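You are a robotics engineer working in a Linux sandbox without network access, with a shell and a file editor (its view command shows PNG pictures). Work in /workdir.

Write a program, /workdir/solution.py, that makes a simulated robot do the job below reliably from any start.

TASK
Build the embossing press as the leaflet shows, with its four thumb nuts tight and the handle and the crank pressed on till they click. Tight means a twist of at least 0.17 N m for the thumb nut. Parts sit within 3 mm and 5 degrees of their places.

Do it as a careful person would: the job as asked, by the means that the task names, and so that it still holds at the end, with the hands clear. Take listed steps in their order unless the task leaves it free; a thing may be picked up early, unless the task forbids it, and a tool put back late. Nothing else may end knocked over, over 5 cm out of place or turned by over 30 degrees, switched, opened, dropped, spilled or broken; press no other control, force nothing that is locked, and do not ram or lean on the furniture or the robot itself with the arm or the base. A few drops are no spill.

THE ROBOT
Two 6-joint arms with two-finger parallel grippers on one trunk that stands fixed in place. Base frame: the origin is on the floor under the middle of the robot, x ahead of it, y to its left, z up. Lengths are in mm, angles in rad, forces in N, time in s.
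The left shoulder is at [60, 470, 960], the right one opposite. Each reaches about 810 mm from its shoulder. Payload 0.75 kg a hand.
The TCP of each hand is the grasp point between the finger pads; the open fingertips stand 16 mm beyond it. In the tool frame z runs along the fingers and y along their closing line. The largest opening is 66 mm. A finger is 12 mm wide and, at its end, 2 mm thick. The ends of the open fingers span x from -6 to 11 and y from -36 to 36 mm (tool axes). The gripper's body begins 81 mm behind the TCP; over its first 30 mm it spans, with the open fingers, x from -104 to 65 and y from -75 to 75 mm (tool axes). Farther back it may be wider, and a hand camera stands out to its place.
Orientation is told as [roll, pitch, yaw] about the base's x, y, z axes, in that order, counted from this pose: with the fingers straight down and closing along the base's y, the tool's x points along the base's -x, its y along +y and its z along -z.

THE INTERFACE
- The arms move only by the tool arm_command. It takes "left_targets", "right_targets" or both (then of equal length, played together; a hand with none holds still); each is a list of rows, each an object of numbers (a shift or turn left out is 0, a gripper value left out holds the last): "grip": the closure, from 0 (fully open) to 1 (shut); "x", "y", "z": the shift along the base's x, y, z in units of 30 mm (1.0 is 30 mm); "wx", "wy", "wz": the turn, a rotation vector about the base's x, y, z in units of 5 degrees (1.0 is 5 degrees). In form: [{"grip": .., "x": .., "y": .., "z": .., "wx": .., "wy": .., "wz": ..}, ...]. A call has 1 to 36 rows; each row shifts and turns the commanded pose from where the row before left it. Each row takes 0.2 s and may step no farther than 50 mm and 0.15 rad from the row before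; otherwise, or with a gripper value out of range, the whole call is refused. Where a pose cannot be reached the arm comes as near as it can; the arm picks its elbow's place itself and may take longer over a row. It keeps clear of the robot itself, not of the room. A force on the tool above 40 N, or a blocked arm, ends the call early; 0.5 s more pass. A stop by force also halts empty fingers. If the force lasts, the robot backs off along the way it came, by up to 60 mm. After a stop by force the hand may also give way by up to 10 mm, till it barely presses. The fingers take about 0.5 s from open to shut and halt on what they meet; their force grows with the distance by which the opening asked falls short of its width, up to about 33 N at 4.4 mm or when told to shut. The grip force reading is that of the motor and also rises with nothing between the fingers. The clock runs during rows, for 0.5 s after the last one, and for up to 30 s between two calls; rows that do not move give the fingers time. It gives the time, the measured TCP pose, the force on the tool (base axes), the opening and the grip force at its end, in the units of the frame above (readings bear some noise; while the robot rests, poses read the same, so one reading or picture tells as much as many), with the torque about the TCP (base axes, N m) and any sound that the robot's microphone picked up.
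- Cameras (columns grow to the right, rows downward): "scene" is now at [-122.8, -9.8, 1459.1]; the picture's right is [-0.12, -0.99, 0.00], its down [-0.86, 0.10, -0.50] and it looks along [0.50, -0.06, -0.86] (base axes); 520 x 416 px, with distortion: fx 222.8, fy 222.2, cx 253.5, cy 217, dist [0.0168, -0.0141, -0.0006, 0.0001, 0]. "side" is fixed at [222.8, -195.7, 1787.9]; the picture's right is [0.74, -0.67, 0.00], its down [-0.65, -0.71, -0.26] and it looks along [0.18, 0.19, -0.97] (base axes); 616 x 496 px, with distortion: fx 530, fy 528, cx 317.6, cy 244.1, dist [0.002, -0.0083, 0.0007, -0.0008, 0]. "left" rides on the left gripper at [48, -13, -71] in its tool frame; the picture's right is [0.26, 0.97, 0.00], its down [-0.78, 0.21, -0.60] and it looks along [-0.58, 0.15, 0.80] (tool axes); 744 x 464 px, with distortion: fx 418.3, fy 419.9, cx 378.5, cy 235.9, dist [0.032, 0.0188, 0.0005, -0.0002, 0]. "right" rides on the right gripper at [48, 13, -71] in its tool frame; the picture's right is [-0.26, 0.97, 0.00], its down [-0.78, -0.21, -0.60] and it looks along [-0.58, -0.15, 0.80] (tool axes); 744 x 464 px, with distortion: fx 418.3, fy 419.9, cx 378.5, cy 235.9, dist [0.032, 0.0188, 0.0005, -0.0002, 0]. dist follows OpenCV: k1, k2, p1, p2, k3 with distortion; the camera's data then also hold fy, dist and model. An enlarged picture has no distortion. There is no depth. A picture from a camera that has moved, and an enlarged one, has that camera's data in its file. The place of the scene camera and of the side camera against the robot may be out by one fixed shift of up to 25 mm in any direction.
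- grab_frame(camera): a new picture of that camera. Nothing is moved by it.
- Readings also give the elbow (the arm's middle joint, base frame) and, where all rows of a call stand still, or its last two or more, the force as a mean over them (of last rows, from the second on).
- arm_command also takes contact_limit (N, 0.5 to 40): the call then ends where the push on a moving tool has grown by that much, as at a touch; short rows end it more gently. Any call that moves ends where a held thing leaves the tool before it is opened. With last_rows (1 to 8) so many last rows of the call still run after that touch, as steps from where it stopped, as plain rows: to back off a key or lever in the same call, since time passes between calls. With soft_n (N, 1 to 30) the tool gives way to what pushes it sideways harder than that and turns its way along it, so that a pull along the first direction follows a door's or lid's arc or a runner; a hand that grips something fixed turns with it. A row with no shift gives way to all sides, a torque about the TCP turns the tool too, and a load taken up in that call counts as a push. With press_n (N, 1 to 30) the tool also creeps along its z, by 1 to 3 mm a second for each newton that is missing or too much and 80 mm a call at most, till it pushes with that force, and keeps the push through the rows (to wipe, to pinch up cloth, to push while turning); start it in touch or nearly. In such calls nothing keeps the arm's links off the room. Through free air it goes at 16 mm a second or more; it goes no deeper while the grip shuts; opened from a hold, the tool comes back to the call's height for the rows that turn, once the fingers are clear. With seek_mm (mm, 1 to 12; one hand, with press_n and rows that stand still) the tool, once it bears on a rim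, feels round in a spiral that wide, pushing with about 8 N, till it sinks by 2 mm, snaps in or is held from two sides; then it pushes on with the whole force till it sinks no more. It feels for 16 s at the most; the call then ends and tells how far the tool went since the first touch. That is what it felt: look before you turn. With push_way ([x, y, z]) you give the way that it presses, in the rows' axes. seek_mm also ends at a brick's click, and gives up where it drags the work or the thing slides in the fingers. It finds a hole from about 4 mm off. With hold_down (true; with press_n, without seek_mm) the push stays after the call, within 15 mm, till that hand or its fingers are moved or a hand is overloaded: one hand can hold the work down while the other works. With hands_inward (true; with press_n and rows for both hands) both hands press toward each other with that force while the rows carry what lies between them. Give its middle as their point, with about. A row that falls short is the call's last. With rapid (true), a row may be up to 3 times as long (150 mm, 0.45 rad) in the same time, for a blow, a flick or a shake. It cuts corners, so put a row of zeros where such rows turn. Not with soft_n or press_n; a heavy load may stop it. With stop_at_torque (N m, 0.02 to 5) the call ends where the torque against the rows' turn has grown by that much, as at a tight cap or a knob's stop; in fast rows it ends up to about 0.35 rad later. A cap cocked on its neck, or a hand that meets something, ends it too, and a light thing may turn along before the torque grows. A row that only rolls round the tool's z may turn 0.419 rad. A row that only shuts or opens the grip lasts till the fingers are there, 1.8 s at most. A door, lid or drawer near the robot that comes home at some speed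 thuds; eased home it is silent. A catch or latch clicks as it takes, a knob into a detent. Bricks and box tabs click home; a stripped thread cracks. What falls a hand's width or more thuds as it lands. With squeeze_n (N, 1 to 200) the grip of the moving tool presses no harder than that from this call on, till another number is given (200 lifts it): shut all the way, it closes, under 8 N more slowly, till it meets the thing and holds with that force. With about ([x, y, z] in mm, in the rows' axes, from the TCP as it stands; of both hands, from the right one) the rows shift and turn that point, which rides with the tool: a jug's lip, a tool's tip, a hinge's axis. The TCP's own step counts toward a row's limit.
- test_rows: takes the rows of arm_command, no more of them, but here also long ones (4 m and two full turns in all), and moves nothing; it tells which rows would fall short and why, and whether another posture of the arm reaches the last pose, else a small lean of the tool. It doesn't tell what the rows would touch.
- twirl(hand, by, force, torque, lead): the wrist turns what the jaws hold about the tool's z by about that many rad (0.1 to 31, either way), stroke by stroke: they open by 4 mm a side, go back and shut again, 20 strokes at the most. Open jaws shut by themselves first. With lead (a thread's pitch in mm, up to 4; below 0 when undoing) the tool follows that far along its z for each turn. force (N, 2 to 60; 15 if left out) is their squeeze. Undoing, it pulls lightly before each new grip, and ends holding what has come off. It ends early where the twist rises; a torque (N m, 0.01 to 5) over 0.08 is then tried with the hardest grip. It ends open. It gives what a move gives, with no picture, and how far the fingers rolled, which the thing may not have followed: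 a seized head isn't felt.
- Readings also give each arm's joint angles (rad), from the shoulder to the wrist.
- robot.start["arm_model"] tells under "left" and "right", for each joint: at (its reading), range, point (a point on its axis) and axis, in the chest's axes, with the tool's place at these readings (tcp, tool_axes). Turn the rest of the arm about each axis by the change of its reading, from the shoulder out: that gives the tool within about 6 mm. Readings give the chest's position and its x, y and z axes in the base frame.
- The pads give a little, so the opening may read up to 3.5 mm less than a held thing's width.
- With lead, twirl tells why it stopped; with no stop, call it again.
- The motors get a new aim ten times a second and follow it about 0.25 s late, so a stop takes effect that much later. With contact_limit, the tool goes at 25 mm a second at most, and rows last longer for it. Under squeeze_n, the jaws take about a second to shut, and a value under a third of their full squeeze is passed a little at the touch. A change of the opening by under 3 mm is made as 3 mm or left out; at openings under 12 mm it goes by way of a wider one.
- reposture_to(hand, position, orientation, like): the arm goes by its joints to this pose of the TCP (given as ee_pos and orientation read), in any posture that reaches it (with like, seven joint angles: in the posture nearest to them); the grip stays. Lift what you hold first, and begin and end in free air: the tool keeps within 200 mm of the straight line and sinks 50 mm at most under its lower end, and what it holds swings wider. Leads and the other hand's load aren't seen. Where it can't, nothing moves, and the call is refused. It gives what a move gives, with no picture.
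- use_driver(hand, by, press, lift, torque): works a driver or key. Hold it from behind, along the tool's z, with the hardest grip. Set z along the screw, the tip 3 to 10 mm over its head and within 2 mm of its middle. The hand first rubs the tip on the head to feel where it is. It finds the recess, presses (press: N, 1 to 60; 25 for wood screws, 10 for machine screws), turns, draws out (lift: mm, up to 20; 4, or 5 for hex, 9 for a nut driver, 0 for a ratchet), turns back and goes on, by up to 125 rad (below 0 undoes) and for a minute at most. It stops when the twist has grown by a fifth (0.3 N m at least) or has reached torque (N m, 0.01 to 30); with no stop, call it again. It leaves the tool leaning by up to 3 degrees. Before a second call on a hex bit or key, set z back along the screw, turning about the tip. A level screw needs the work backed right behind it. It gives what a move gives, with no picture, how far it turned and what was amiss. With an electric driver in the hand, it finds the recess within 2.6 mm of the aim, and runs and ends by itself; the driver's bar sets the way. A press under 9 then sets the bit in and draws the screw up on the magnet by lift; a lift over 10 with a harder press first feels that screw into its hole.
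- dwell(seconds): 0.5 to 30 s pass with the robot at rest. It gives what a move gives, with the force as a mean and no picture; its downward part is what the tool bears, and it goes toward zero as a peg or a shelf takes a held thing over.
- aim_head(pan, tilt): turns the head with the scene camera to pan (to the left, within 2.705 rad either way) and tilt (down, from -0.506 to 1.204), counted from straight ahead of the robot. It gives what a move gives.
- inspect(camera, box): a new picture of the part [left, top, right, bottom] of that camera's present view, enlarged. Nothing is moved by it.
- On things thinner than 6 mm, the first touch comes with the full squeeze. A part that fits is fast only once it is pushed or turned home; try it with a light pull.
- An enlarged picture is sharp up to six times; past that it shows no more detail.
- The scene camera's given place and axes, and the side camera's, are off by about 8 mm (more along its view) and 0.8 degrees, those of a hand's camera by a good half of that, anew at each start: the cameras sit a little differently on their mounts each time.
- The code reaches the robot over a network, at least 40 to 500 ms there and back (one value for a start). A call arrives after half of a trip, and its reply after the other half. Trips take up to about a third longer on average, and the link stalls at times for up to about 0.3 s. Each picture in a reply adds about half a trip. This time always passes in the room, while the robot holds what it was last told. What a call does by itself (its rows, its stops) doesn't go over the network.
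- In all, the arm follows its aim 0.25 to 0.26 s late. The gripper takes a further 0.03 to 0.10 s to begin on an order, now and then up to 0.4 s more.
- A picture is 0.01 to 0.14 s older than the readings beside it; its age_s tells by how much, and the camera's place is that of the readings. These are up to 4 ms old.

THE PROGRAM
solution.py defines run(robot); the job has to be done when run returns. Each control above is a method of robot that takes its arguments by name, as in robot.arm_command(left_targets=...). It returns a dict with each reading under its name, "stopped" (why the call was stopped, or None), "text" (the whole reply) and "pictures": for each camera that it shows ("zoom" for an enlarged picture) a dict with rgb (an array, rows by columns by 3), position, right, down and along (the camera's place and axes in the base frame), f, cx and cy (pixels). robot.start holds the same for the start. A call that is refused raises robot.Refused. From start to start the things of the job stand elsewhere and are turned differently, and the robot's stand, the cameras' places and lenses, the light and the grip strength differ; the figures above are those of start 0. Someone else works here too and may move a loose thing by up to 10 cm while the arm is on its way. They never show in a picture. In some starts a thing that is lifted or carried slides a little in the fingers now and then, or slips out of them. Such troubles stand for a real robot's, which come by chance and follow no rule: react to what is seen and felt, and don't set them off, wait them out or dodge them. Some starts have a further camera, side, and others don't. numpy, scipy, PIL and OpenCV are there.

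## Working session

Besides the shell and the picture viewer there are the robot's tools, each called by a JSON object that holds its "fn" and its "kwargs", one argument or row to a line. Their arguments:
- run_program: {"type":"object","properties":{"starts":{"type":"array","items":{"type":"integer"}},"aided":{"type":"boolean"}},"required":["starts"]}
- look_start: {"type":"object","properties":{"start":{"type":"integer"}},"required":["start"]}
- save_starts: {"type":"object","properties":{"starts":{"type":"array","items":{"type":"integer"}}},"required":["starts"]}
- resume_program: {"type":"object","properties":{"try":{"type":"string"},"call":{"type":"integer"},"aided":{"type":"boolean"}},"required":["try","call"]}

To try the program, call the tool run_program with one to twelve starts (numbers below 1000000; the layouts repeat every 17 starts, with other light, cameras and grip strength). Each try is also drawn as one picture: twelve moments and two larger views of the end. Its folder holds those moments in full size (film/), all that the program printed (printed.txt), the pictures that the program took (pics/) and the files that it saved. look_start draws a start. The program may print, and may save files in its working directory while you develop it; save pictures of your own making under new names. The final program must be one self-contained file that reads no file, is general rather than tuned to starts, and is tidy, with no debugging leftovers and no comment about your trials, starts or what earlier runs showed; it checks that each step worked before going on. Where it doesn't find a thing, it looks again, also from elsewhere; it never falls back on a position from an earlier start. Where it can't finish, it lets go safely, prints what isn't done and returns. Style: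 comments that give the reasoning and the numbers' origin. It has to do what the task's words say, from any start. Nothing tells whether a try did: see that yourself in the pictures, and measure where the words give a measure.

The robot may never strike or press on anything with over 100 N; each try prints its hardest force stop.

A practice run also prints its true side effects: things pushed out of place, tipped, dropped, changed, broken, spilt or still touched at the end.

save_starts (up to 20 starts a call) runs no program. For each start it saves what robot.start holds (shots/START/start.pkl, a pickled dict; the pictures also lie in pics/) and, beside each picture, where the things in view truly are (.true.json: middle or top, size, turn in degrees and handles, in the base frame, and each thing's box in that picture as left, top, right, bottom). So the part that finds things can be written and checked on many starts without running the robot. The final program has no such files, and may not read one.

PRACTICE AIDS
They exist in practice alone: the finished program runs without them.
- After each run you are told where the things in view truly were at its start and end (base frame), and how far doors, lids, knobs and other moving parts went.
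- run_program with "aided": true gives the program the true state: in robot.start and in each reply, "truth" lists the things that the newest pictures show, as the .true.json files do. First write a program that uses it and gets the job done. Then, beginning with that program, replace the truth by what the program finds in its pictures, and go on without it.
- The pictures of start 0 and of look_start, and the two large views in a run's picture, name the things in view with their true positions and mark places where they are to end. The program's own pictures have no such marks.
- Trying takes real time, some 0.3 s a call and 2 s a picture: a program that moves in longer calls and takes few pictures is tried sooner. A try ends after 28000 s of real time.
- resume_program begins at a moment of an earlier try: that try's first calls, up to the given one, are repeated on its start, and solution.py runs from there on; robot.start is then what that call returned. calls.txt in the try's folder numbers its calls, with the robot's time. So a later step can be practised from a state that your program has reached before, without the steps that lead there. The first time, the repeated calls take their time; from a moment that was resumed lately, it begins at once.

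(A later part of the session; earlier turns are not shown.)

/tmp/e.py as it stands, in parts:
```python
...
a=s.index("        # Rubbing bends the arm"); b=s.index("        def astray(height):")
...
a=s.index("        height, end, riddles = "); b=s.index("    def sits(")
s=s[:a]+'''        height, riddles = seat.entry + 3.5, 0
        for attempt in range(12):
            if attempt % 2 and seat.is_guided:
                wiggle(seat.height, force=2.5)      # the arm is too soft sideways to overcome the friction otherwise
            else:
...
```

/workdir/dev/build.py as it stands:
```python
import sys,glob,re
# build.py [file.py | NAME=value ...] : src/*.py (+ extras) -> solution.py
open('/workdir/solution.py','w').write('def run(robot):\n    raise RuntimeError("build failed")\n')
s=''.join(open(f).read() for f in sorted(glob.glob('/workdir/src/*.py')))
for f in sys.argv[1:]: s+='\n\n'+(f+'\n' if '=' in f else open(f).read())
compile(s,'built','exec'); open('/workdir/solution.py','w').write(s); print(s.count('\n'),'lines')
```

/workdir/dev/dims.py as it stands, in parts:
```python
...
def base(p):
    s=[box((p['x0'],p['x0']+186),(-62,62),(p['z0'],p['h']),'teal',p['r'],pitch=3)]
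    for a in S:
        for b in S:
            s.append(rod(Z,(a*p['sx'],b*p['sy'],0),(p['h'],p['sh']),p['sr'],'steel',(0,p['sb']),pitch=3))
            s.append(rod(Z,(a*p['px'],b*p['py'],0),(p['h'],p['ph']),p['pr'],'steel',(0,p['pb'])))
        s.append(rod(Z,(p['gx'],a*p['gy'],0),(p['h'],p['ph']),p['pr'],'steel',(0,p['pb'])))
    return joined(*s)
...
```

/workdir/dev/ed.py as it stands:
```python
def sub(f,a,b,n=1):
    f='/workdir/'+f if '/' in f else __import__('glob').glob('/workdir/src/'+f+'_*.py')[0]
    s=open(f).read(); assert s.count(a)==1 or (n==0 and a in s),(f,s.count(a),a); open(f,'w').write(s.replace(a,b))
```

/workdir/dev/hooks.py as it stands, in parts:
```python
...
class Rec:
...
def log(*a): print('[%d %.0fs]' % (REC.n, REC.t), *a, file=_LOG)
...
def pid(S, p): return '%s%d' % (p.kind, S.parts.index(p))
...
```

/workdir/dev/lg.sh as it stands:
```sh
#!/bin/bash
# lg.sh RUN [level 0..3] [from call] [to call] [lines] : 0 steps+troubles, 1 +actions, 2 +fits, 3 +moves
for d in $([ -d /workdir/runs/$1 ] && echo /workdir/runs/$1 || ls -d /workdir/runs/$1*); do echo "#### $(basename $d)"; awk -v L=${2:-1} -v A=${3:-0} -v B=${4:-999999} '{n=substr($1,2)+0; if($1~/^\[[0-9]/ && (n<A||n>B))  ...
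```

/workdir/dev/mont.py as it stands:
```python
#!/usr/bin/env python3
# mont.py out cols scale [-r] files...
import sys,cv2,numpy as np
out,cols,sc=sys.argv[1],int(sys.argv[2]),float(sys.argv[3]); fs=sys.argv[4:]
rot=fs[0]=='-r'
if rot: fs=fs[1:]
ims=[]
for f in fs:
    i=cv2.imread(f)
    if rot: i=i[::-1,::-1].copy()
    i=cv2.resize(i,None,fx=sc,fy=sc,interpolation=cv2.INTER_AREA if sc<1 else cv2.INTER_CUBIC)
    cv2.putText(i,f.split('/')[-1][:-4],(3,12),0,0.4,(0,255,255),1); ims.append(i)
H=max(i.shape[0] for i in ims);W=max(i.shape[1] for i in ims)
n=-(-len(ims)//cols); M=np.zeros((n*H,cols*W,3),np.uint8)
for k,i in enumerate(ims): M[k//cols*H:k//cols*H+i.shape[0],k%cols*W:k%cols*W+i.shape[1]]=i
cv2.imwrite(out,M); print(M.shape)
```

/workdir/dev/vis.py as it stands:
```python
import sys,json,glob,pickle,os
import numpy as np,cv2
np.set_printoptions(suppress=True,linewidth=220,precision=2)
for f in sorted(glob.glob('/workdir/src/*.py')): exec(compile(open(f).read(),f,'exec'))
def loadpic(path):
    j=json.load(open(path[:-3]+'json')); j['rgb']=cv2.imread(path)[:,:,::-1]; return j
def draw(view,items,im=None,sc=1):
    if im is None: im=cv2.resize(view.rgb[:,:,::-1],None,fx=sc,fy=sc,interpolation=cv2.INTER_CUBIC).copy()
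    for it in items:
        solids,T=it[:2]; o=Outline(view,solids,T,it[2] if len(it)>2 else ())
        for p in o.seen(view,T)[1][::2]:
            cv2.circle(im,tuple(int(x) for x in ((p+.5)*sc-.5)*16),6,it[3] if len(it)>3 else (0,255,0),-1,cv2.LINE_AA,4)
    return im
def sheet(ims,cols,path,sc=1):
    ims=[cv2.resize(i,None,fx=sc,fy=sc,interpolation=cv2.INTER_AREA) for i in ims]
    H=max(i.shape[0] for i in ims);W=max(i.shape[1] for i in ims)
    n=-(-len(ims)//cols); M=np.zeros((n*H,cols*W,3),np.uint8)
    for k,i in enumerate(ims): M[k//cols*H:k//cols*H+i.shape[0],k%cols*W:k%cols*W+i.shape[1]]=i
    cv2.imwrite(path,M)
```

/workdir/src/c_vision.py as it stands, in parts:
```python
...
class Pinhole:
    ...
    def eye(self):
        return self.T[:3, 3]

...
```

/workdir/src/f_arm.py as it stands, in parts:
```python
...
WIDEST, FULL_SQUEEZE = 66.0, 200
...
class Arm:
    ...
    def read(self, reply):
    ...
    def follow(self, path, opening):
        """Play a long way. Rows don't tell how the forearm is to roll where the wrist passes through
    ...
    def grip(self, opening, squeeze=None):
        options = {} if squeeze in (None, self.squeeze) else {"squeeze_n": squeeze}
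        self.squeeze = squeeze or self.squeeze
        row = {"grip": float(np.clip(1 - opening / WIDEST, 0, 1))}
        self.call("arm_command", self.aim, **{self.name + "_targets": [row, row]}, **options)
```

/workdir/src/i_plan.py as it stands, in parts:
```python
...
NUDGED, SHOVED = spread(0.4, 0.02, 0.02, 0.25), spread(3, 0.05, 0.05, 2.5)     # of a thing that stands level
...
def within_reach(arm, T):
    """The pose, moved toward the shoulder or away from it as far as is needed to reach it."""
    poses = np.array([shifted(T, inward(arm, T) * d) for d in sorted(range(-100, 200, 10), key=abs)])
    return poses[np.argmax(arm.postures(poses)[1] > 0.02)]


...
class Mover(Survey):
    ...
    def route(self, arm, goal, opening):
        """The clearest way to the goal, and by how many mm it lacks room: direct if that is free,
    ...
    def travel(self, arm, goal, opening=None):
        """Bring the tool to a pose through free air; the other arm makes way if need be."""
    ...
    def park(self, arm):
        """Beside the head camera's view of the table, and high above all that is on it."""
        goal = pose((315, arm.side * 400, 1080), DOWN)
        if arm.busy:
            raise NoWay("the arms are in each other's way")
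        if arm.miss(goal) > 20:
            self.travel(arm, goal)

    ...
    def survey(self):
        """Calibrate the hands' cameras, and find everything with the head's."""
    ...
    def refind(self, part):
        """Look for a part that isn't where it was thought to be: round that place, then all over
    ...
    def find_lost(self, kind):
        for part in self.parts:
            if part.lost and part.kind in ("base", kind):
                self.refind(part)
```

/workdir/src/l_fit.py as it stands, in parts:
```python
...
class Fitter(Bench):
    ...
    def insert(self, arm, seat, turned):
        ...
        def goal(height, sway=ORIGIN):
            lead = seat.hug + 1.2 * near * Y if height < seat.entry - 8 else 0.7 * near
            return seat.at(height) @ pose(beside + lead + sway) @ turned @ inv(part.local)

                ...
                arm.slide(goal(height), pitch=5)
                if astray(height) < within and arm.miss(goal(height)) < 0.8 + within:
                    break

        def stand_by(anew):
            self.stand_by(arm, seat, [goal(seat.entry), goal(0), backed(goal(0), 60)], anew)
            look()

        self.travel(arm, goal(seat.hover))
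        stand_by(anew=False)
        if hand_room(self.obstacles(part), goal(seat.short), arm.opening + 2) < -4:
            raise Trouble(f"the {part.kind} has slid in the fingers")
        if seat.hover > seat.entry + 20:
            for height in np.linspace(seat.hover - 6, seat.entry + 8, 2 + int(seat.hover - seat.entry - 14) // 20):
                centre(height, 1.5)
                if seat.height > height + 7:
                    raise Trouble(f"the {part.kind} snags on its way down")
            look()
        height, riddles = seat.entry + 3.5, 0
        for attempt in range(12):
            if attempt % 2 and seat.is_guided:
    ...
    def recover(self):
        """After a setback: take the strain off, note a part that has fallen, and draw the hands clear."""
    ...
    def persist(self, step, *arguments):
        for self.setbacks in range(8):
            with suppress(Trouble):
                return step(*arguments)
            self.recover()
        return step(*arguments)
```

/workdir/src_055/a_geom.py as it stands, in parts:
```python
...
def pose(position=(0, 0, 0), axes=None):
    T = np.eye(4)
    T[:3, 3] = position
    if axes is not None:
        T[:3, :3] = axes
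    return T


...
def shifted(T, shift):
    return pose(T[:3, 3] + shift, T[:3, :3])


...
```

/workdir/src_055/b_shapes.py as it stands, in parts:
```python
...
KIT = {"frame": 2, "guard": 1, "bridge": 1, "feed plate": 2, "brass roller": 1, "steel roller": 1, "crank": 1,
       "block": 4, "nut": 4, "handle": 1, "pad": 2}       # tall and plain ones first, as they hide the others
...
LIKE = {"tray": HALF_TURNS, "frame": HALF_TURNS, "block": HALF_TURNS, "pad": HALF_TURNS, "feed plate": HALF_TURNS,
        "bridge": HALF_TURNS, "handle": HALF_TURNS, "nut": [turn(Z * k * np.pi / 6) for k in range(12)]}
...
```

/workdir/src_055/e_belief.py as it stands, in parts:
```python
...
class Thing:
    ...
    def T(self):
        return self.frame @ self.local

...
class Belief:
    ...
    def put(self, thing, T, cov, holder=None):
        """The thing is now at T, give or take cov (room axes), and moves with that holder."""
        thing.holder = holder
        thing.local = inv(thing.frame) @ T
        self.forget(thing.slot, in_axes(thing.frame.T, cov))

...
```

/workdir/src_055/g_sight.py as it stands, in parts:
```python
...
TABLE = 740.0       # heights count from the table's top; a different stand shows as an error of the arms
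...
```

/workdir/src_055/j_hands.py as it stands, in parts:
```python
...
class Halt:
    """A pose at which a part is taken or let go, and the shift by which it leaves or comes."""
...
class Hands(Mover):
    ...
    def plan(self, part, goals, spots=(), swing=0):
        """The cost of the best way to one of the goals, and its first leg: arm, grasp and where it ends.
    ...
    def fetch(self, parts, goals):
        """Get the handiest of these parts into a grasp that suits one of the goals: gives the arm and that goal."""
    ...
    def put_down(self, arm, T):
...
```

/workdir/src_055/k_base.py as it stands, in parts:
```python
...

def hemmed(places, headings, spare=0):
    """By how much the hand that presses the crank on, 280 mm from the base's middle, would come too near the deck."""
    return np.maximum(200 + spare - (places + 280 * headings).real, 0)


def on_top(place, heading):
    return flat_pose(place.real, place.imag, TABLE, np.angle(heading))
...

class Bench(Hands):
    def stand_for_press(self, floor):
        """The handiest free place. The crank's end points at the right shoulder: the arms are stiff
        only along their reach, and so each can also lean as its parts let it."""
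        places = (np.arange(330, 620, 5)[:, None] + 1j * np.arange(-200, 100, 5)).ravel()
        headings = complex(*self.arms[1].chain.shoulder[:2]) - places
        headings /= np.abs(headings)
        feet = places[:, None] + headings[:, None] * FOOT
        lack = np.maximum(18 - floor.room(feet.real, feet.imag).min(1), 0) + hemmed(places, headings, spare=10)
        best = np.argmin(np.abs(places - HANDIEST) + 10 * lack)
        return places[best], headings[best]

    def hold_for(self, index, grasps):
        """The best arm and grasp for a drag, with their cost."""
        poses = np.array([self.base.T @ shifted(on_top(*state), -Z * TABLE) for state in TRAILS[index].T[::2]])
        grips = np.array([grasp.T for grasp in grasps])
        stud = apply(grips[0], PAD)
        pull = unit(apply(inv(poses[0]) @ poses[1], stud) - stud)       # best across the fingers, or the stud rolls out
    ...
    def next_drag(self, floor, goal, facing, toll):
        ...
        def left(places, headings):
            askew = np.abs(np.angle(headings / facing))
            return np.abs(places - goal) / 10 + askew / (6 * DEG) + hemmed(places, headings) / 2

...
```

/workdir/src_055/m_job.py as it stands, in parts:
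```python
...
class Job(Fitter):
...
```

```bash
cd /workdir && cat > /tmp/e4.py <<'E'
exec(open('/workdir/dev/ed.py').read())
sub('k','''def hemmed(places, headings, spare=0):
    """By how much the hand that presses the crank on, 280 mm from the base's middle, would come too near the deck."""
    return np.maximum(200 + spare - (places + 280 * headings).real, 0)


''','')
sub('k','''class Bench(Hands):
''','''class Bench(Hands):
    def hemmed(self, places, headings, spare=0):
        """How much room would be lacking to put the crank on. Its knob comes in lower than the right tray's rim, from
        160 mm off the base's middle; the hand that presses it, 280 mm off, has to stay clear of the robot's deck."""
        tray_ = self.trays[1].T
        knobs = (places + np.multiply.outer((120, 140, 160), headings) - complex(*tray_[:2, 3])) / complex(*tray_[:2, 0])
        beside_tray = np.maximum(np.abs(knobs.real) - 155, np.abs(knobs.imag) - 130).min(0)
        return np.maximum(15 + spare - beside_tray, 0) + np.maximum(200 + spare - (places + 280 * headings).real, 0)

''')
sub('k','+ hemmed(places, headings, spare=10)','+ self.hemmed(places, headings, spare=10)')
sub('k','+ hemmed(places, headings) / 2','+ self.hemmed(places, headings) / 2')
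sub('l','''        self.travel(arm, goal(seat.hover))
''','''        self.travel(arm, shifted(goal(seat.hover), 12 * Z * (seat.way is X)))       # the crank hangs within 3 mm of the table
''')
sub('l','if seat.hover > seat.entry + 20:','if seat.hover >= seat.entry + 20:')
E
python /tmp/e4.py; (OMP_NUM_THREADS=1 timeout 560 python dev/mock.py 15 14 3 > /tmp/m1.txt 2>&1 & OMP_NUM_THREADS=1 timeout 560 python dev/mock.py 5 12 16 > /tmp/m2.txt 2>&1; wait); cat /tmp/m1.txt /tmp/m2.txt | sed 's/fra:.*bri:/ .. /' | cut -c1-330
```

```text
## 15 45s cpu 1580s sim bas:L15 bas:R30 bas:L15 AT [395. -11.] -123  .. R0>0 nut:L5>8 turn:L8/172 nut:L7>8 turn:R1/338 nut:L0>0 turn:L1/338 nut:L15>15 turn:R1/330 cra:L53(0.0)>[367. 165.] cra:R52(-0.1)>16 press:L0 press:R55 REPOSTURE han:L21>53(-0.1) REPOSTURE press:R0
## 14 42s cpu 1579s sim blo:L8>[460. 150.] bas:R0 bas:R30 AT [371. -22.] -119  .. R0>0 nut:L0>0 turn:L1/338 nut:L6>7 turn:R1/330 nut:L0>0 turn:L1/338 nut:L15>15 turn:R1/330 cra:L53(0.0)>[352. 165.] cra:R44(0.6)>23 press:L0 press:R56 REPOSTURE han:L13(-1.4)>[338. 177.] han:L23>68 REPOSTURE REPOSTURE press:R0
## 3 38s cpu 1593s sim blo:L8>[490. 150.] bas:R15 bas:R0 AT [386. -16.] -123  .. R0>0 nut:L7>8 turn:L1/338 nut:L7>8 turn:R1/338 nut:L0>0 turn:L1/330 nut:L15>15 turn:R1/330 cra:L52>[301. 105.] cra:R22>46 REPOSTURE press:L0 press:R61 han:L30>[415. 168.] han:L23>68 REPOSTURE REPOSTURE press:R0
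## 5 64s cpu 1593s sim blo:L0>[295. 165.] bas:L0 bas:R15 AT [366.  -2.] -117  .. R0>0 nut:L0>0 turn:L1/338 nut:L0>0 turn:L1/338 nut:L0>0 turn:L1/330 nut:L14>15 turn:R1/330 cra:L48(-1.9) REPOSTURE>[298. 201.] REPOSTURE cra:L1>[306. 157.] cra:R37>31 press:L0 press:R56 REPOSTURE han:L23>68 REPOSTURE REPOSTURE press:L0 REPOSTURE
## 12 41s cpu 1552s sim bas:R0 bas:R30 AT [374.  -6.] -127  .. R0>0 nut:L0>0 turn:L1/330 nut:L0>0 turn:R1/338 nut:L0>0 turn:L1/330 nut:L5>15 turn:R1/338 cra:L52>[322. 150.] cra:R37>30 press:L0 press:R60 REPOSTURE han:L12>7 REPOSTURE press:R0
## 16 34s cpu 1581s sim bas:R15 bas:R0 bas:R0 AT [ 410. -120.] -131  .. R0>0 nut:R18>15 turn:R1/330 nut:R23>22 turn:R1/338 nut:L22>23 turn:R1/338 nut:L45>45 turn:R1/338 cra:L52>[382.  45.] cra:R52>16 press:L30 press:R61 REPOSTURE han:L48(-2.1)>[488.  78.] han:L30>60 REPOSTURE press:R0
```

```bash
cd /workdir && cat > dev/drop.py <<'E'
# dev only: open the fingers on the way to the press, and see whether the part is got back
CAP = 1300
def run(robot):
    robot = Rec(robot); job = Job(robot); job.done, job.seated, job.count = 0, {}, 0
    rng = np.random.default_rng(int(abs(robot.start['left_ee_pos'][0]) * 10))
    def grab(part, goals):
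        job.find_lost('base'); part.lost and job.refind(part)
        return job.fetch([part], goals)
    def drop(part, goals):
        arm, _ = grab(part, goals)
        goal = within_reach(arm, pose(np.r_[job.base.T[:2, 3], TABLE + 190], arm.T[:3, :3]))
        job.park(arm.other)
        path = job.route(arm, goal, arm.opening)[1]; k = max(int(len(path) * rng.uniform(.15, .65)), 1)
        arm.follow(path[:k], None); log('== DROP', pid(job, part), 'from', part.middle)
        job.belief.put(part, part.T, SHOVED); part.lost, arm.held = True, None
        arm.grip(WIDEST)
    def back(part, goals):
        arm, halt = grab(part, goals); log('== GOT', pid(job, part), 'setbacks', job.setbacks); job.put_down(arm, halt.T)
    try:
        job.survey(); job.persist(job.calibrate)
        parts = [p for p in job.parts if p.kind in KIT and not p.lost]
        for i in rng.permutation(len(parts)):
            part = parts[i]; goals = [Halt(part.T @ like) for like in LIKE.get(part.kind, [np.eye(4)])]
            if job.plan(part, goals)[0] > 20 or REC.n > CAP - 200: continue
            try:
                job.persist(drop, part, goals); job.persist(back, part, goals)
            except Trouble as e:
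                log('== FAILED', pid(job, part), e); job.recover()
                if any(a.held for a in job.arms): break
    except Stop: pass
    except Exception as e: open('crash.txt', 'w').write(traceback.format_exc()); log('!! CRASH', repr(e)); print('CRASH')
E
python dev/build.py dev/hooks.py dev/drop.py MAXSET=4
```

```text
2892 lines
```

{"fn": "run_program", "kwargs": {
  "starts": [3,7,9,11]
}}

```text
start 3: the program ran to its end; ended at 1660 s after 912 calls; force stops 0; side effects: press frame0 was dropped, not set down; press table1 was dropped, not set down; press frame1 was dropped, not set down; press bearing0 was dropped, not set down; press roller0 was dropped, not set down; press bearing3 was dropped, not set down; picture: runs/056_start3/film.png
truly, at the start (base frame, mm): press base middle [468.0, -57.0, 795.0], turned -83.0 degrees; side frame middle [547.0, 339.0, 782.0], turned -89.0 degrees; side frame middle [548.0, 281.0, 782.0], turned -89.0 degrees; bronze bearing block middle [461.0, 338.0, 760.0], turned -89.0 degrees; bronze bearing block middle [462.0, 276.0, 760.0], turned -89.0 degrees; bronze bearing block middle [472.0, 228.0, 760.0], turned 93.0 degrees; bronze bearing block middle [375.0, 86.0, 754.0], turned 44.0 degrees; pressure pad middle [395.0, 337.0, 751.0], turned -89.0 degrees; pressure pad middle [396.0, 275.0, 751.0], turned -89.0 degrees; plain steel roller middle [577.0, -330.0, 762.0], turned -1.0 degrees; ribbed brass roller middle [521.0, -319.0, 762.0], turned -1.0 degrees; feed plate middle [349.0, -257.0, 766.0], turned -91.0 degrees; feed plate middle [337.0, -453.0, 764.0], turned -57.0 degrees; gear guard middle [550.0, 217.0, 784.0], turned -89.0 degrees; top bridge middle [442.0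, -321.0, 759.0], turned -91.0 degrees; thumb nut middle [333.0, 336.0, 753.0], turned -89.0 degrees
truly, at the end (base frame, mm): press base middle [468.0, -57.0, 795.0], turned -83.0 degrees; side frame middle [555.0, 280.0, 798.0], turned -88.0 degrees; side frame middle [523.0, 294.0, 754.0], turned 13.0 degrees; bronze bearing block middle [463.0, 339.0, 760.0], turned -89.0 degrees; bronze bearing block middle [463.0, 276.0, 760.0], turned -89.0 degrees; bronze bearing block middle [474.0, 226.0, 760.0], turned 93.0 degrees; bronze bearing block middle [375.0, 85.0, 754.0], turned 43.0 degrees; pressure pad middle [395.0, 337.0, 751.0], turned -89.0 degrees; pressure pad middle [395.0, 276.0, 751.0], turned -89.0 degrees; plain steel roller middle [576.0, -332.0, 762.0], turned 178.0 degrees; ribbed brass roller middle [521.0, -317.0, 762.0], turned -2.0 degrees; feed plate middle [348.0, -256.0, 766.0], turned -92.0 degrees; feed plate middle [337.0, -453.0, 764.0], turned 124.0 degrees; gear guard middle [566.0, 216.0, 784.0], turned -89.0 degrees; top bridge middle [438.0, -321.0, 759.0], turned -91.0 degrees; thumb nut middle [335.0, 337.0, 753.0], turned -111.0 degrees

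start 7: the program ran to its end; ended at 2286 s after 1221 calls; force stops 0; side effects: press bearing1 was dropped, not set down; press bearing3 was dropped, not set down; press bearing0 was dropped, not set down; press bearing2 was dropped, not set down; picture: runs/056_start7/film.png
truly, at the start (base frame, mm): press base middle [458.0, -17.0, 795.0], turned 39.0 degrees; side frame middle [607.0, 334.0, 782.0], turned -90.0 degrees; side frame middle [607.0, 276.0, 782.0], turned -90.0 degrees; bronze bearing block middle [521.0, 336.0, 760.0], turned -90.0 degrees; bronze bearing block middle [510.0, 262.0, 760.0], turned -135.0 degrees; bronze bearing block middle [521.0, 212.0, 760.0], turned -90.0 degrees; bronze bearing block middle [521.0, 150.0, 760.0], turned -90.0 degrees; pressure pad middle [455.0, 336.0, 751.0], turned -90.0 degrees; pressure pad middle [455.0, 274.0, 751.0], turned -90.0 degrees; plain steel roller middle [631.0, -314.0, 762.0], turned 1.0 degrees; ribbed brass roller middle [574.0, -306.0, 762.0], turned 1.0 degrees; feed plate middle [400.0, -252.0, 766.0], turned -89.0 degrees; feed plate middle [379.0, -391.0, 764.0], turned 159.0 degrees; gear guard middle [607.0, 212.0, 784.0], turned -90.0 degrees; top bridge middle [495.0, -311.0, 759.0], turned -89.0 degrees; thumb nut middle [398.0, 315.0, 753.0], turned 96.0 degrees
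truly, at the end (base frame, mm): press base middle [458.0, -17.0, 795.0], turned 39.0 degrees; side frame middle [612.0, 381.0, 756.0], turned 89.0 degrees; side frame middle [615.0, 285.0, 783.0], turned -91.0 degrees; bronze bearing block middle [524.0, 335.0, 760.0], turned -91.0 degrees; bronze bearing block middle [515.0, 259.0, 760.0], turned -136.0 degrees; bronze bearing block middle [524.0, 209.0, 760.0], turned -91.0 degrees; bronze bearing block middle [527.0, 146.0, 760.0], turned -90.0 degrees; pressure pad middle [463.0, 334.0, 751.0], turned -90.0 degrees; pressure pad middle [455.0, 271.0, 751.0], turned -90.0 degrees; plain steel roller middle [629.0, -321.0, 761.0], turned -7.0 degrees; ribbed brass roller middle [584.0, -383.0, 762.0], turned -11.0 degrees; feed plate middle [438.0, -291.0, 766.0], turned -101.0 degrees; feed plate middle [369.0, -416.0, 764.0], turned 146.0 degrees; gear guard middle [634.0, 233.0, 757.0], turned 180.0 degrees; top bridge middle [510.0, -372.0, 759.0], turned -102.0 degrees; thumb nut middle [402.0, 314.0, 753.0], turned 77.0 degrees

start 9: the program ran to its end; ended at 1837 s after 1039 calls; force stops 0; side effects: press roller1 was dropped, not set down; press bridge was dropped, not set down; press bearing0 was dropped, not set down; press table1 was dropped, not set down; press bearing1 was dropped, not set down; press roller0 was dropped, not set down; picture: runs/056_start9/film.png
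truly, at the start (base frame, mm): press base middle [476.0, -101.0, 795.0], turned -95.0 degrees; side frame middle [553.0, 292.0, 782.0], turned -90.0 degrees; side frame middle [553.0, 234.0, 782.0], turned -90.0 degrees; bronze bearing block middle [455.0, 288.0, 760.0], turned -7.0 degrees; bronze bearing block middle [467.0, 231.0, 760.0], turned -90.0 degrees; bronze bearing block middle [467.0, 169.0, 760.0], turned -90.0 degrees; bronze bearing block middle [415.0, 38.0, 754.0], turned -93.0 degrees; pressure pad middle [401.0, 293.0, 751.0], turned -90.0 degrees; pressure pad middle [401.0, 231.0, 751.0], turned -90.0 degrees; plain steel roller middle [576.0, -385.0, 762.0], turned 0.0 degrees; ribbed brass roller middle [520.0, -376.0, 762.0], turned 0.0 degrees; feed plate middle [317.0, -328.0, 764.0], turned 1.0 degrees; feed plate middle [347.0, -442.0, 766.0], turned -90.0 degrees; gear guard middle [553.0, 170.0, 784.0], turned -90.0 degrees; top bridge middle [441.0, -380.0, 759.0], turned -90.0 degrees; thumb nut middle [339.0, 293.0, 753.0], turned -90.0 degrees
truly, at the end (base frame, mm): press base middle [476.0, -100.0, 795.0], turned -95.0 degrees; side frame middle [566.0, 345.0, 754.0], turned 88.0 degrees; side frame middle [563.0, 237.0, 782.0], turned 88.0 degrees; bronze bearing block middle [458.0, 284.0, 760.0], turned -7.0 degrees; bronze bearing block middle [472.0, 222.0, 770.0], turned -88.0 degrees; bronze bearing block middle [464.0, 158.0, 760.0], turned -89.0 degrees; bronze bearing block middle [415.0, 36.0, 754.0], turned -94.0 degrees; pressure pad middle [457.0, 223.0, 751.0], turned -90.0 degrees; pressure pad middle [403.0, 226.0, 751.0], turned -91.0 degrees; plain steel roller middle [584.0, -388.0, 760.0], turned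 180.0 degrees; ribbed brass roller middle [509.0, -387.0, 762.0], turned -1.0 degrees; feed plate middle [328.0, -325.0, 769.0], turned 180.0 degrees; feed plate middle [367.0, -429.0, 766.0], turned -76.0 degrees; gear guard middle [569.0, 161.0, 784.0], turned -91.0 degrees; top bridge middle [442.0, -380.0, 759.0], turned -90.0 degrees; thumb nut middle [342.0, 289.0, 753.0], turned 132.0 degrees

start 11: the program ran to its end; ended at 1843 s after 1147 calls; force stops 0; side effects: press roller1 was dropped, not set down; press table0 was dropped, not set down; press bridge was dropped, not set down; press frame1 was dropped, not set down; picture: runs/056_start11/film.png
truly, at the start (base frame, mm): press base middle [502.0, -17.0, 795.0], turned 122.0 degrees; side frame middle [653.0, 342.0, 782.0], turned -90.0 degrees; side frame middle [653.0, 284.0, 782.0], turned -90.0 degrees; bronze bearing block middle [567.0, 343.0, 760.0], turned -90.0 degrees; bronze bearing block middle [543.0, 283.0, 760.0], turned 2.0 degrees; bronze bearing block middle [567.0, 219.0, 760.0], turned -90.0 degrees; bronze bearing block middle [578.0, 166.0, 760.0], turned -57.0 degrees; pressure pad middle [501.0, 343.0, 751.0], turned -90.0 degrees; pressure pad middle [501.0, 281.0, 751.0], turned -90.0 degrees; plain steel roller middle [676.0, -335.0, 762.0], turned 0.0 degrees; ribbed brass roller middle [620.0, -326.0, 762.0], turned 0.0 degrees; feed plate middle [406.0, -273.0, 764.0], turned 28.0 degrees; feed plate middle [440.0, -475.0, 760.0], turned -4.0 degrees; gear guard middle [653.0, 220.0, 784.0], turned -90.0 degrees; top bridge middle [541.0, -330.0, 759.0], turned -90.0 degrees; thumb nut middle [439.0, 343.0, 753.0], turned -90.0 degrees
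truly, at the end (base frame, mm): press base middle [502.0, -17.0, 795.0], turned 122.0 degrees; side frame middle [656.0, 431.0, 755.0], turned -83.0 degrees; side frame middle [651.0, 280.0, 782.0], turned 91.0 degrees; bronze bearing block middle [563.0, 335.0, 760.0], turned -90.0 degrees; bronze bearing block middle [544.0, 278.0, 760.0], turned 4.0 degrees; bronze bearing block middle [502.0, 119.0, 754.0], turned -86.0 degrees; bronze bearing block middle [583.0, 162.0, 762.0], turned -55.0 degrees; pressure pad middle [500.0, 335.0, 751.0], turned -88.0 degrees; pressure pad middle [494.0, 281.0, 751.0], turned -88.0 degrees; plain steel roller middle [681.0, -337.0, 760.0], turned 0.0 degrees; ribbed brass roller middle [625.0, -324.0, 759.0], turned 178.0 degrees; feed plate middle [408.0, -273.0, 764.0], turned 29.0 degrees; feed plate middle [440.0, -475.0, 760.0], turned -4.0 degrees; gear guard middle [657.0, 212.0, 761.0], turned 27.0 degrees; top bridge middle [538.0, -329.0, 759.0], turned -90.0 degrees; thumb nut middle [442.0, 337.0, 753.0], turned -50.0 degrees
```

```bash
cd /workdir; for r in 3 7 9 11; do echo "## $r"; grep "DROP\|GOT\|FAILED\|!!\|shove" runs/056_start$r/log.txt | sed 's/ [0-9]*s\]/]/; s/TROUBLE //; s/ @ .*>\([a-z_]*>[a-z_]*\)$/ @\1/; s/from.*//; s/== //; s/setbacks/sb/' | tr '\n' ' ' | sed 's/\(\[[0-9]*\] DROP\)/\n\1/g' | cut -c1-520; echo; done
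```

```text
## 3

[46] DROP steel roller12  [58] GOT steel roller12 sb 0 
[79] DROP nut19  [91] GOT nut19 sb 0 
[115] DROP feed plate10  [130] GOT feed plate10 sb 0 [142] !! the frame isn't where it should be @close_on>lose 
[156] DROP frame5  [169] GOT frame5 sb 0 
[198] DROP block14  [211] GOT block14 sb 0 
[233] DROP nut18  [245] GOT nut18 sb 0 
[267] DROP feed plate9  [295] GOT feed plate9 sb 0 
[316] DROP block17  [352] GOT block17 sb 0 
[373] DROP pad23  [385] GOT pad23 sb 0 
[404] DROP pad24  [416] GOT pad24 sb 0 
[436] DROP nut20  [447] GOT nut20 sb 0 
[469] DROP nut21  [482] GOT nut21 sb 0 
[502] DROP block16  [515] GOT block16 sb 0 
[534] DROP block15  [591] GOT block15 sb 0 [604] !! the frame isn't where it should be @close_on>lose 
[618] DROP frame6  [622]  shove frame6 [586.6 402.5 743.2] [630] !! there is no way to take the frame @grab>fetch [641]  shove frame6 [535.1 413.9 744. ] [649] !! there is no way to take the frame @grab>fetch [660]  shove frame6 [484.8 414.9 744.3] [668] !! there is no way to take the frame @grab>fetch [679]  shove frame6 [437.1 418.2 743.6] [687] !! there is no way to take the frame @grab>fetch [706] GOT frame6 sb 4 [723] !! the frame isn't where it should be @put_down>lose [723] FAILED frame6 the frame isn't wher
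[737] DROP bridge8  [749] GOT bridge8 sb 0 
[770] DROP guard7  [802] GOT guard7 sb 0 [816] !! the guard isn't where it should be @put_down>lose [867] GOT guard7 sb 1 
[890] DROP brass roller11  [901] GOT brass roller11 sb 0 

## 7

[48] DROP brass roller11  [92] GOT brass roller11 sb 0 
[113] DROP pad24  [125] GOT pad24 sb 0 
[145] DROP frame6  [190] !! the frame is nowhere to be seen @refind>hunt [239] !! the frame is nowhere to be seen @refind>hunt [292] !! the frame is nowhere to be seen @refind>hunt [359] GOT frame6 sb 3 
[383] DROP pad23  [397] GOT pad23 sb 0 
[418] DROP nut20  [430] GOT nut20 sb 0 
[449] DROP block16  [461] GOT block16 sb 0 
[484] DROP block15  [496] GOT block15 sb 0 
[515] DROP block14  [556] GOT block14 sb 0 
[576] DROP nut18  [591] GOT nut18 sb 0 [605] !! the nut isn't where it should be @close_on>lose 
[622] DROP nut19  [634] GOT nut19 sb 0 
[656] DROP nut21  [668] GOT nut21 sb 0 
[690] DROP bridge8  [704] GOT bridge8 sb 0 
[725] DROP guard7  [739] !! the fingers missed the guard @take>close_on [750] !! the guard isn't where it should be @close_on>lose [767] !! the fingers missed the guard @take>close_on [787] !! the fingers missed the guard @take>close_on [800]  shove guard7 [620.3 238.8 758. ] [809] !! there is no way to take the guard @grab>fetch [809] FAILED guard7 there is no way to take the guard 
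[829] DROP block17  [841] GOT block17 sb 0 
[861] DROP frame5  [875] GOT frame5 sb 0 [888] !! the frame isn't where it should be @put_down>lose [922] GOT frame5 sb 1 [938] !! the frame isn't where it should be @put_down>lose [971] GOT frame5 sb 2 [988] !! the frame isn't where it should be @put_down>lose [1005] GOT frame5 sb 3 [1020] !! the frame isn't where it should be @put_down>lose [1036] GOT frame5 sb 4 [1050] !! the frame isn't where it should be @put_down>lose [1050] FAILED frame5 the frame isn't where it should be 
[1064] DROP feed plate10  [1079] GOT feed plate10 sb 0 
[1101] DROP steel roller12  [1105]  shove steel roller12 [ 592.8 -250.5  754.9] [1117] !! there is no way to take the steel roller @grab>fetch [1128]  shove steel roller12 [ 596.6 -278.8  758.4] [1137] !! there is no way to take the steel roller @grab>fetch [1148]  shove steel roller12 [ 591.7 -313.3  762. ] [1158] !! there is no way to take the steel roller @grab>fetch [1169]  shove steel roller12 [ 597.9 -327.6  761.9] [1177] !! there is no way to take the steel roller @grab>fetch [1205] GOT steel roller12 sb 4 

## 9

[45] DROP nut18  [55] !! the fingers missed the nut @take>close_on [66] !! the nut isn't where it should be @close_on>lose [83] GOT nut18 sb 2 
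[104] DROP nut19  [135] GOT nut19 sb 0 
[156] DROP brass roller11  [169] GOT brass roller11 sb 0 
[187] DROP feed plate10  [198] !! the fingers missed the feed plate @take>close_on [213] !! the fingers missed the feed plate @take>close_on [229] !! the fingers missed the feed plate @take>close_on [245] !! the fingers missed the feed plate @take>close_on [255]  shove feed plate10 [ 372.5 -448.8  766.5] [263] !! there is no way to take the feed plate @grab>fetch [263] FAILED feed plate10 there is no way to take the feed plate 
[282] DROP pad24  [291] !! the pad isn't where it should be @close_on>lose [308] !! the pad isn't where it should be @close_on>lose [323] !! the pad isn't where it should be @close_on>lose [330]  shove pad24 [ 775.2 -514.9  751.6] [339] !! there is no way to take the pad @grab>fetch [355] !! the pad isn't where it should be @close_on>lose [355] FAILED pad24 the pad isn't where it should be 
[370] DROP steel roller12  [384] GOT steel roller12 sb 0 
[407] DROP block17  [426] GOT block17 sb 0 
[448] DROP nut21  [463] GOT nut21 sb 0 
[485] DROP block16  [500] GOT block16 sb 0 [501] !! stopped in row 5 (left hand): the held thing left the tool; the commanded pose is now the measured one @send>call [523] GOT block16 sb 1 
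[545] DROP block15  [563] GOT block15 sb 0 [564] !! stopped in row 4 (left hand): the held thing left the tool; the commanded pose is now the measured one @send>call [584] GOT block15 sb 1 [596] !! the frame isn't where it should be @close_on>lose 
[610] DROP frame5  [639] !! stopped in row 10 (left hand): the held thing left the tool; the commanded pose is now the measured one @send>call [691] GOT frame5 sb 1 [719] !! stopped in row 6 (left hand): the held thing left the tool; the commanded pose is now the measured one @send>call 
[739] DROP nut20  [753] GOT nut20 sb 0 
[775] DROP bridge8  [788] GOT bridge8 sb 0 [800] !! the pad isn't where it should be @close_on>lose 
[816] DROP pad23  [830] GOT pad23 sb 0 
[849] DROP block14  [863] GOT block14 sb 0 
[887] DROP guard7  [899] GOT guard7 sb 0 
[923] DROP feed plate9  [935] GOT feed plate9 sb 0 
[957] DROP frame6  [972] GOT frame6 sb 0 [984] !! the frame isn't where it should be @put_down>lose [997] !! the fingers missed the frame @take>close_on [1008] !! the frame lies otherwise than it seemed @take>close_on [1024] GOT frame6 sb 3 

## 11

[47] DROP nut18  [59] GOT nut18 sb 0 
[82] DROP frame5  [104] !! the fingers missed the frame @take>close_on [116] !! the frame isn't where it should be @close_on>lose [154] GOT frame5 sb 2 [169] !! the frame isn't where it should be @put_down>lose [207] GOT frame5 sb 3 [222] !! the frame isn't where it should be @put_down>lose [260] GOT frame5 sb 4 [276] !! the frame isn't where it should be @put_down>lose [276] FAILED frame5 the frame isn't where it should be 
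[291] DROP guard7  [296]  shove guard7 [640.6 171.3 754.4] [305] !! there is no way to take the guard @grab>fetch [315]  shove guard7 [634.9 170.  760.2] [317] !! the guard isn't where it should be @shove>lose [322]  shove guard7 [634.9 170.  760.2] [324] !! the guard isn't where it should be @shove>lose [330]  shove guard7 [651.8 201.1 756.6] [339] !! there is no way to take the guard @grab>fetch [350]  shove guard7 [661.9 216.4 754.3] [350] !! the left hand finds no place to look  [350] FAILED guard7 the left han
[373] DROP block14  [387] GOT block14 sb 0 [399] !! the block isn't where it should be @close_on>lose 
[414] DROP block15  [430] GOT block15 sb 0 
[455] DROP steel roller12  [467] GOT steel roller12 sb 0 
[487] DROP nut21  [498] GOT nut21 sb 0 
[519] DROP nut20  [529] !! the fingers missed the nut @take>close_on [544] !! the fingers missed the nut @take>close_on [564] GOT nut20 sb 2 
[585] DROP feed plate9  [598] GOT feed plate9 sb 0 [599] !! stopped in row 5 (right hand): the held thing left the tool; the commanded pose is now the measured one @send>call [620] !! the fingers missed the feed plate @take>close_on [638] !! the fingers missed the feed plate @take>close_on [656] !! the fingers missed the feed plate @take>close_on [714] GOT feed plate9 sb 4 
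[736] DROP nut19  [747] !! the fingers missed the nut @take>close_on [763] !! the fingers missed the nut @take>close_on [785] GOT nut19 sb 2 
[805] DROP pad24  [817] !! the fingers missed the pad @take>close_on [835] !! the fingers missed the pad @take>close_on [856] !! the fingers missed the pad @take>close_on [882] GOT pad24 sb 3 
[903] DROP bridge8  [919] GOT bridge8 sb 0 
[940] DROP brass roller11  [952] GOT brass roller11 sb 0 [964] !! the block isn't where it should be @close_on>lose 
[979] DROP block17  [992] GOT block17 sb 0 [1006] !! the frame isn't where it should be @close_on>lose 
[1021] DROP frame6  [1042] !! the fingers missed the frame @take>close_on [1056] !! the frame lies otherwise than it seemed @take>close_on [1069] GOT frame6 sb 2 [1082] !! the block isn't where it should be @close_on>lose [1095] !! the fingers missed the block @take>close_on [1114] !! the fingers missed the block @take>close_on [1132] !! the fingers missed the block @take>close_on [1143]  shove block16 [498.6 116.3 754.9] [1145] !! there is no way to take the block @grab>fetch [1145] FAILED block16 there is no way 
```

```bash
cd /workdir && f() { dev/lg.sh $1 3 $2 $3 400 | grep -v "fit . base\|refind base\|STEP\|OFF\|SAVED" | awk '/ mv /{l=$0; next} /missed/{print l} {print}' | grep -v "found.* 79[45]\|795" | cut -c1-125; }; f 056_start11 519 564;  f 056_start11 805 882 | head -30; f 056_start9 187 230; f 056_start7 725 790
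```

```text
#### 056_start11
[519 824s] == DROP nut20 from [478.2 208.6 813.1]
[520 826s] refind nut20 [478.2 208.6 813.1]
[522 829s] fit s nut q 0.38 n 131 d [0.8 7.8 0 -0 0 0.1]
[523 829s] search nut ['1.61@[483 203]', '1.46@[461 167]', '1.49@[455 231]']
[523 829s] found [482.7 203 753] up [0 0 1]
[523 829s] take nut20 left lean 0 sw 0 at [482.7 203 753] room 2.4
[525 833s] fit l nut q 0.87 n 123 d [-3 -0.1 -0.6 0.1 0.4 -0.2]
[528 838s] mv l 1 [-0.1 0.3 0.4 0.1 0.1 0.1] F[-3 1 1] w34.7 tw -0.02
[529 839s] !! the fingers missed the nut @ back>grab>fetch>take>close_on
[530 840s] let_go left F[-2 2 0] w0.0
[538 850s] take nut20 left lean 0 sw 0 at [482.2 203 753.1] room 2.5
[540 854s] fit l nut q 0.88 n 123 d [2.1 -1.6 0.4 -0 -0 -0.7]
[543 858s] mv l 1 [0.1 0.2 0.2 0 0.1 -0.1] F[-1 1 2] w35.0 tw 0.04
[544 860s] !! the fingers missed the nut @ back>grab>fetch>take>close_on
[545 860s] let_go left F[-1 -0 -1] w0.0
[553 871s] refind nut20 [484.1 201.6 753.1]
[554 871s] search nut ['1.60@[484 206]', '1.44@[462 165]', '1.48@[456 229]']
[554 871s] found [484.3 206.1 753] up [0 0 1]
[554 871s] take nut20 left lean 0 sw 0 at [484.3 206.1 753] room 2.4
[556 875s] fit l nut q 0.88 n 124 d [0.3 0.5 -0.2 0 0.1 -1.3]
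[562 882s] shut want 23.6 F[-1 -0 2] w23.5 miss [0 1.1 0.2 0.1 0 -0.1]
[564 884s] fit l nut q 0.88 n 123 d [0.2 1 -0 0.2 0.3 0.4]
[564 884s] == GOT nut20 setbacks 2
[564 884s] put_down left [439.7 278.3 746]
#### 056_start11
[805 1250s] == DROP pad24 from [524.7 256.6 948.6]
[806 1252s] refind pad24 [524.7 256.6 948.6]
[808 1254s] fit s pad q 0.47 n 158 d [-8.7 -1.3 -0.1 -0 -0 3.4]
[809 1254s] search pad ['1.21@[481 254]', '1.05@[625 310]', '0.85@[496 106]', '1.04@[751 245]', '1.18@[480 286]']
[809 1254s] found [480.8 253.6 751] up [0 -0 1]
[809 1254s] take pad24 left lean 0 sw 0 at [480.8 253.6 751] room 1.7
[811 1259s] fit l pad q 0.95 n 105 d [-0.5 -1.5 -0.6 -0.2 -0 0.2]
[816 1265s] mv l 1 [0.4 -0.2 0.4 0.1 -0.1 0.1] F[-4 2 0] w36.7 tw 0.00
[817 1266s] !! the fingers missed the pad @ back>grab>fetch>take>close_on
[818 1267s] let_go left F[-3 2 -0] w0.0
[826 1277s] take pad24 left lean 0 sw 0 at [480.8 253.5 751] room 1.7
[828 1283s] fit l pad q 0.93 n 119 d [1.1 -0.3 0.2 -0.1 0.1 -0.1]
[834 1289s] mv l 1 [0.1 0 0 -0.1 -0 0.1] F[-2 0 8] w37.0 tw 0.06
[835 1291s] !! the fingers missed the pad @ back>grab>fetch>take>close_on
[836 1291s] let_go left F[0 0 2] w0.0
[844 1304s] refind pad24 [482 253.3 751]
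[846 1306s] search pad ['1.24@[486 240]']
[846 1306s] found [487.6 239.6 751] up [-0 0 1]
[846 1306s] take pad24 left lean 0 sw 0 at [487.6 239.6 751] room 4.9
[848 1310s] fit l pad q 0.97 n 119 d [0 -0.5 -0.1 -0.1 0 0]
[855 1318s] mv l 1 [0 0 0.1 -0.1 -0.1 -0.1] F[0 -1 9] w37.0 tw 0.02
[856 1319s] !! the fingers missed the pad @ back>grab>fetch>take>close_on
[857 1320s] let_go left F[-0 -0 2] w0.0
[865 1330s] refind pad24 [487.7 239.2 751]
[867 1334s] search pad ['1.34@[490 236]', '1.04@[780 -367]']
[867 1334s] found [490.7 235.5 751] up [-0 -0 1]
[867 1334s] take pad24 left lean 0 sw 0 at [490.7 235.5 751] room 3.7
[869 1338s] fit l pad q 0.98 n 113 d [-1.1 -0.6 0.5 -0 -0 -0.5]
[880 1349s] shut want 23.2 F[4 -1 0] w22.1 miss [0.4 1.3 -0.9 0.2 0.3 0.1]
#### 056_start9
[187 326s] == DROP feed plate10 from [344.9 -448.4 932.5]
[188 327s] ! heard: thud
[188 327s] refind feed plate10 [344.9 -448.4 932.5]
[190 335s] fit s feed plate q 0.26 n 194 d [-1.9 7.8 -0.2 0 -0 1.3]
[191 335s] search feed plate ['1.35@[367 -438]', '1.35@[367 -438]', '1.28@[410 -455]']
[191 335s] found [367.2 -438.4 766.6] up [-0 -0 1]
[191 335s] take feed plate10 right lean 0 sw 0 at [367.2 -438.4 766.6] room 14.2
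[193 341s] fit r feed plate q 0.69 n 99 d [7.8 -0 4 -0 -1.1 -0.2]
[193 341s] fit r feed plate q 0.69 n 112 d [5.3 8.3 -0.7 -1.1 16.5 -0.8]
[197 348s] mv r 1 free [0.6 0 0.8 -0.1 -0.3 0] F[2 1 -3] w57.8 tw -0.03
[198 349s] !! the fingers missed the feed plate @ back>grab>fetch>take>close_on
[200 351s] let_go right F[-0 0 -1] w0.0
[207 361s] take feed plate10 right lean 0 sw 0 at [367.2 -438.4 766.6] room 14.2
[209 365s] fit r feed plate q 0.89 n 93 d [11.4 -0.5 1.9 -0.1 -0.5 -0.3]
[212 370s] mv r 1 free [-0.6 -0.2 -0 -0 0.2 -0.1] F[1 0 2] w58.1 tw -0.00
[213 372s] !! the fingers missed the feed plate @ back>grab>fetch>take>close_on
[215 374s] let_go right F[1 -0 -1] w0.0
[222 384s] refind feed plate10 [375.2 -438.8 766.6]
[223 384s] search feed plate ['1.35@[367 -436]', '1.34@[367 -436]', '1.27@[410 -455]']
[223 384s] found [367.2 -436 766.6] up [-0 -0 1]
[223 384s] take feed plate10 right lean 8 sw 0 at [367.2 -436 766.6] room 13.6
[225 391s] fit r feed plate q 0.86 n 92 d [8.8 2 -0.6 0.1 -0.8 -0]
[228 396s] mv r 1 free [0.3 0.1 0.1 0.1 -0.1 0.2] F[1 0 -2] w58.1 tw -0.03
[229 398s] !! the fingers missed the feed plate @ back>grab>fetch>take>close_on
#### 056_start7
[725 1536s] == DROP guard7 from [606 218.1 835.3]
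[726 1537s] refind guard7 [606 218.1 835.3]
[728 1541s] fit s guard q 0.26 n 331 d [5.1 -8.6 0 0 0 5.1]
[729 1541s] search guard ['1.08@[648 269]', '1.08@[651 271]', '1.06@[601 226]', '1.09@[652 272]']
[732 1541s] search guard ['1.11@[610 249]', '1.10@[610 249]', '1.11@[610 249]', '1.10@[610 249]']
[732 1541s] search guard ['1.07@[609 249]', '1.09@[608 248]', '1.07@[609 249]', '1.07@[609 249]']
[732 1541s] found [577.2 231.3 787.9] up [-0 1 0.2]
[732 1541s] take guard7 left lean 41 sw 0 at [577.2 231.3 787.9] room 19.0
[734 1554s] fit l guard q 0.42 n 186 d [-1.6 -0.9 -3 0.3 0.3 -0.3]
[734 1554s] fit l guard q 0.48 n 89 d [-13.9 5 3.3 -11 8.4 13.3]
[738 1559s] mv l 1 free [0.1 -0.6 0.3 -0.2 -0 0.2] F[-1 2 -1] w31.2 tw -0.01
[739 1561s] !! the fingers missed the guard @ back>grab>fetch>take>close_on
[740 1561s] let_go left F[-0 1 0] w0.0
[748 1572s] take guard7 left lean 33 sw 0 at [577.2 231.3 787.9] room 19.0
[750 1576s] fit l guard q 0.43 n 189 d [-1 -0.7 -1.2 0.1 0.1 6.1]
[750 1576s] fit l guard q 0.49 n 273 d [5.6 4.6 -7 2.2 0.9 13.8]
[750 1576s] !! the guard isn't where it should be @ back>grab>fetch>take>close_on>lose
[754 1582s] refind guard7 [577.2 231.3 787.9]
[756 1584s] search guard ['1.04@[593 217]', '1.06@[593 215]', '1.06@[593 215]', '1.03@[592 217]']
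[758 1591s] search guard ['1.08@[647 268]', '1.10@[649 270]', '1.10@[649 270]', '1.09@[653 273]']
[761 1591s] search guard ['1.09@[595 220]', '1.10@[596 221]', '1.09@[595 220]', '1.10@[609 249]']
[761 1591s] search guard ['1.08@[607 249]', '1.06@[607 249]', '1.07@[608 248]', '1.07@[608 248]']
[761 1591s] found [576.8 231.2 787.9] up [-0 1 0.2]
[761 1591s] take guard7 left lean 26 sw 0 at [576.8 231.2 787.9] room 19.0
[763 1608s] fit l guard q 0.32 n 74 d [-7.7 2.9 -8.1 0.6 1.2 -0.5]
[763 1608s] fit l guard q 0.41 n 76 d [-6.2 -13.6 -2.9 3.3 -5 -14.8]
[766 1612s] mv l 1 free [-0.2 0.6 0 0.3 0.1 0] F[-4 3 2] w31.2 tw 0.08
[767 1614s] !! the fingers missed the guard @ back>grab>fetch>take>close_on
[768 1614s] let_go left F[3 -2 0] w0.0
[776 1629s] refind guard7 [576.8 231.2 787.9]
[778 1632s] search guard ['1.33@[560 216]', '1.29@[551 216]', '1.29@[552 216]', '1.29@[552 216]']
[778 1632s] found [591.5 236.2 781.9] up [-0 -1 0.2]
[778 1632s] take guard7 left lean 18 sw 45 at [591.5 236.2 781.9] room 2.8
[781 1640s] fit l guard q 0.36 n 263 d [-7.3 4.7 -0.4 0.1 -0.3 -0.3]
[781 1640s] fit l guard q 0.35 n 154 d [-11.4 3.4 -1.1 -0.8 0.7 -13.4]
[786 1647s] mv l 1 [-0.4 -2.5 2.1 0.1 -0.2 -0.4] F[-6 3 3] w47.9 tw -0.03
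[787 1648s] !! the fingers missed the guard @ back>grab>fetch>take>close_on
[788 1649s] let_go left F[6 2 5] w0.0
```

```bash
cd /workdir && python dev/mont.py v/a.png 3 0.66 runs/056_start11/o/0525* runs/056_start11/o/0848* runs/056_start11/o/11{08,09,10}*block* runs/056_start9/o/0209* runs/056_start7/o/0750* runs/056_start7/o/0781* runs/056_start11/o/06{33,34}*feed* runs/056_start11/o/074{2,3}*nut* runs/056_start9/o/0308* 2>&1 | tail -1; ls runs/056_start11/o | grep "^11[01]\|^063\|^074"
```

```text
0631r_feed_plate9.jpg
0742l_nut19.jpg
1108l_block16.jpg
```

```bash
cd /workdir && python dev/mont.py v/a.png 3 0.66 runs/056_start11/o/{0525,0848,1108,0631,0742}* runs/056_start9/o/{0209,0308}* runs/056_start7/o/{0750,0781}* 2>&1 | tail -1
```

```text
(915, 1473, 3)
```

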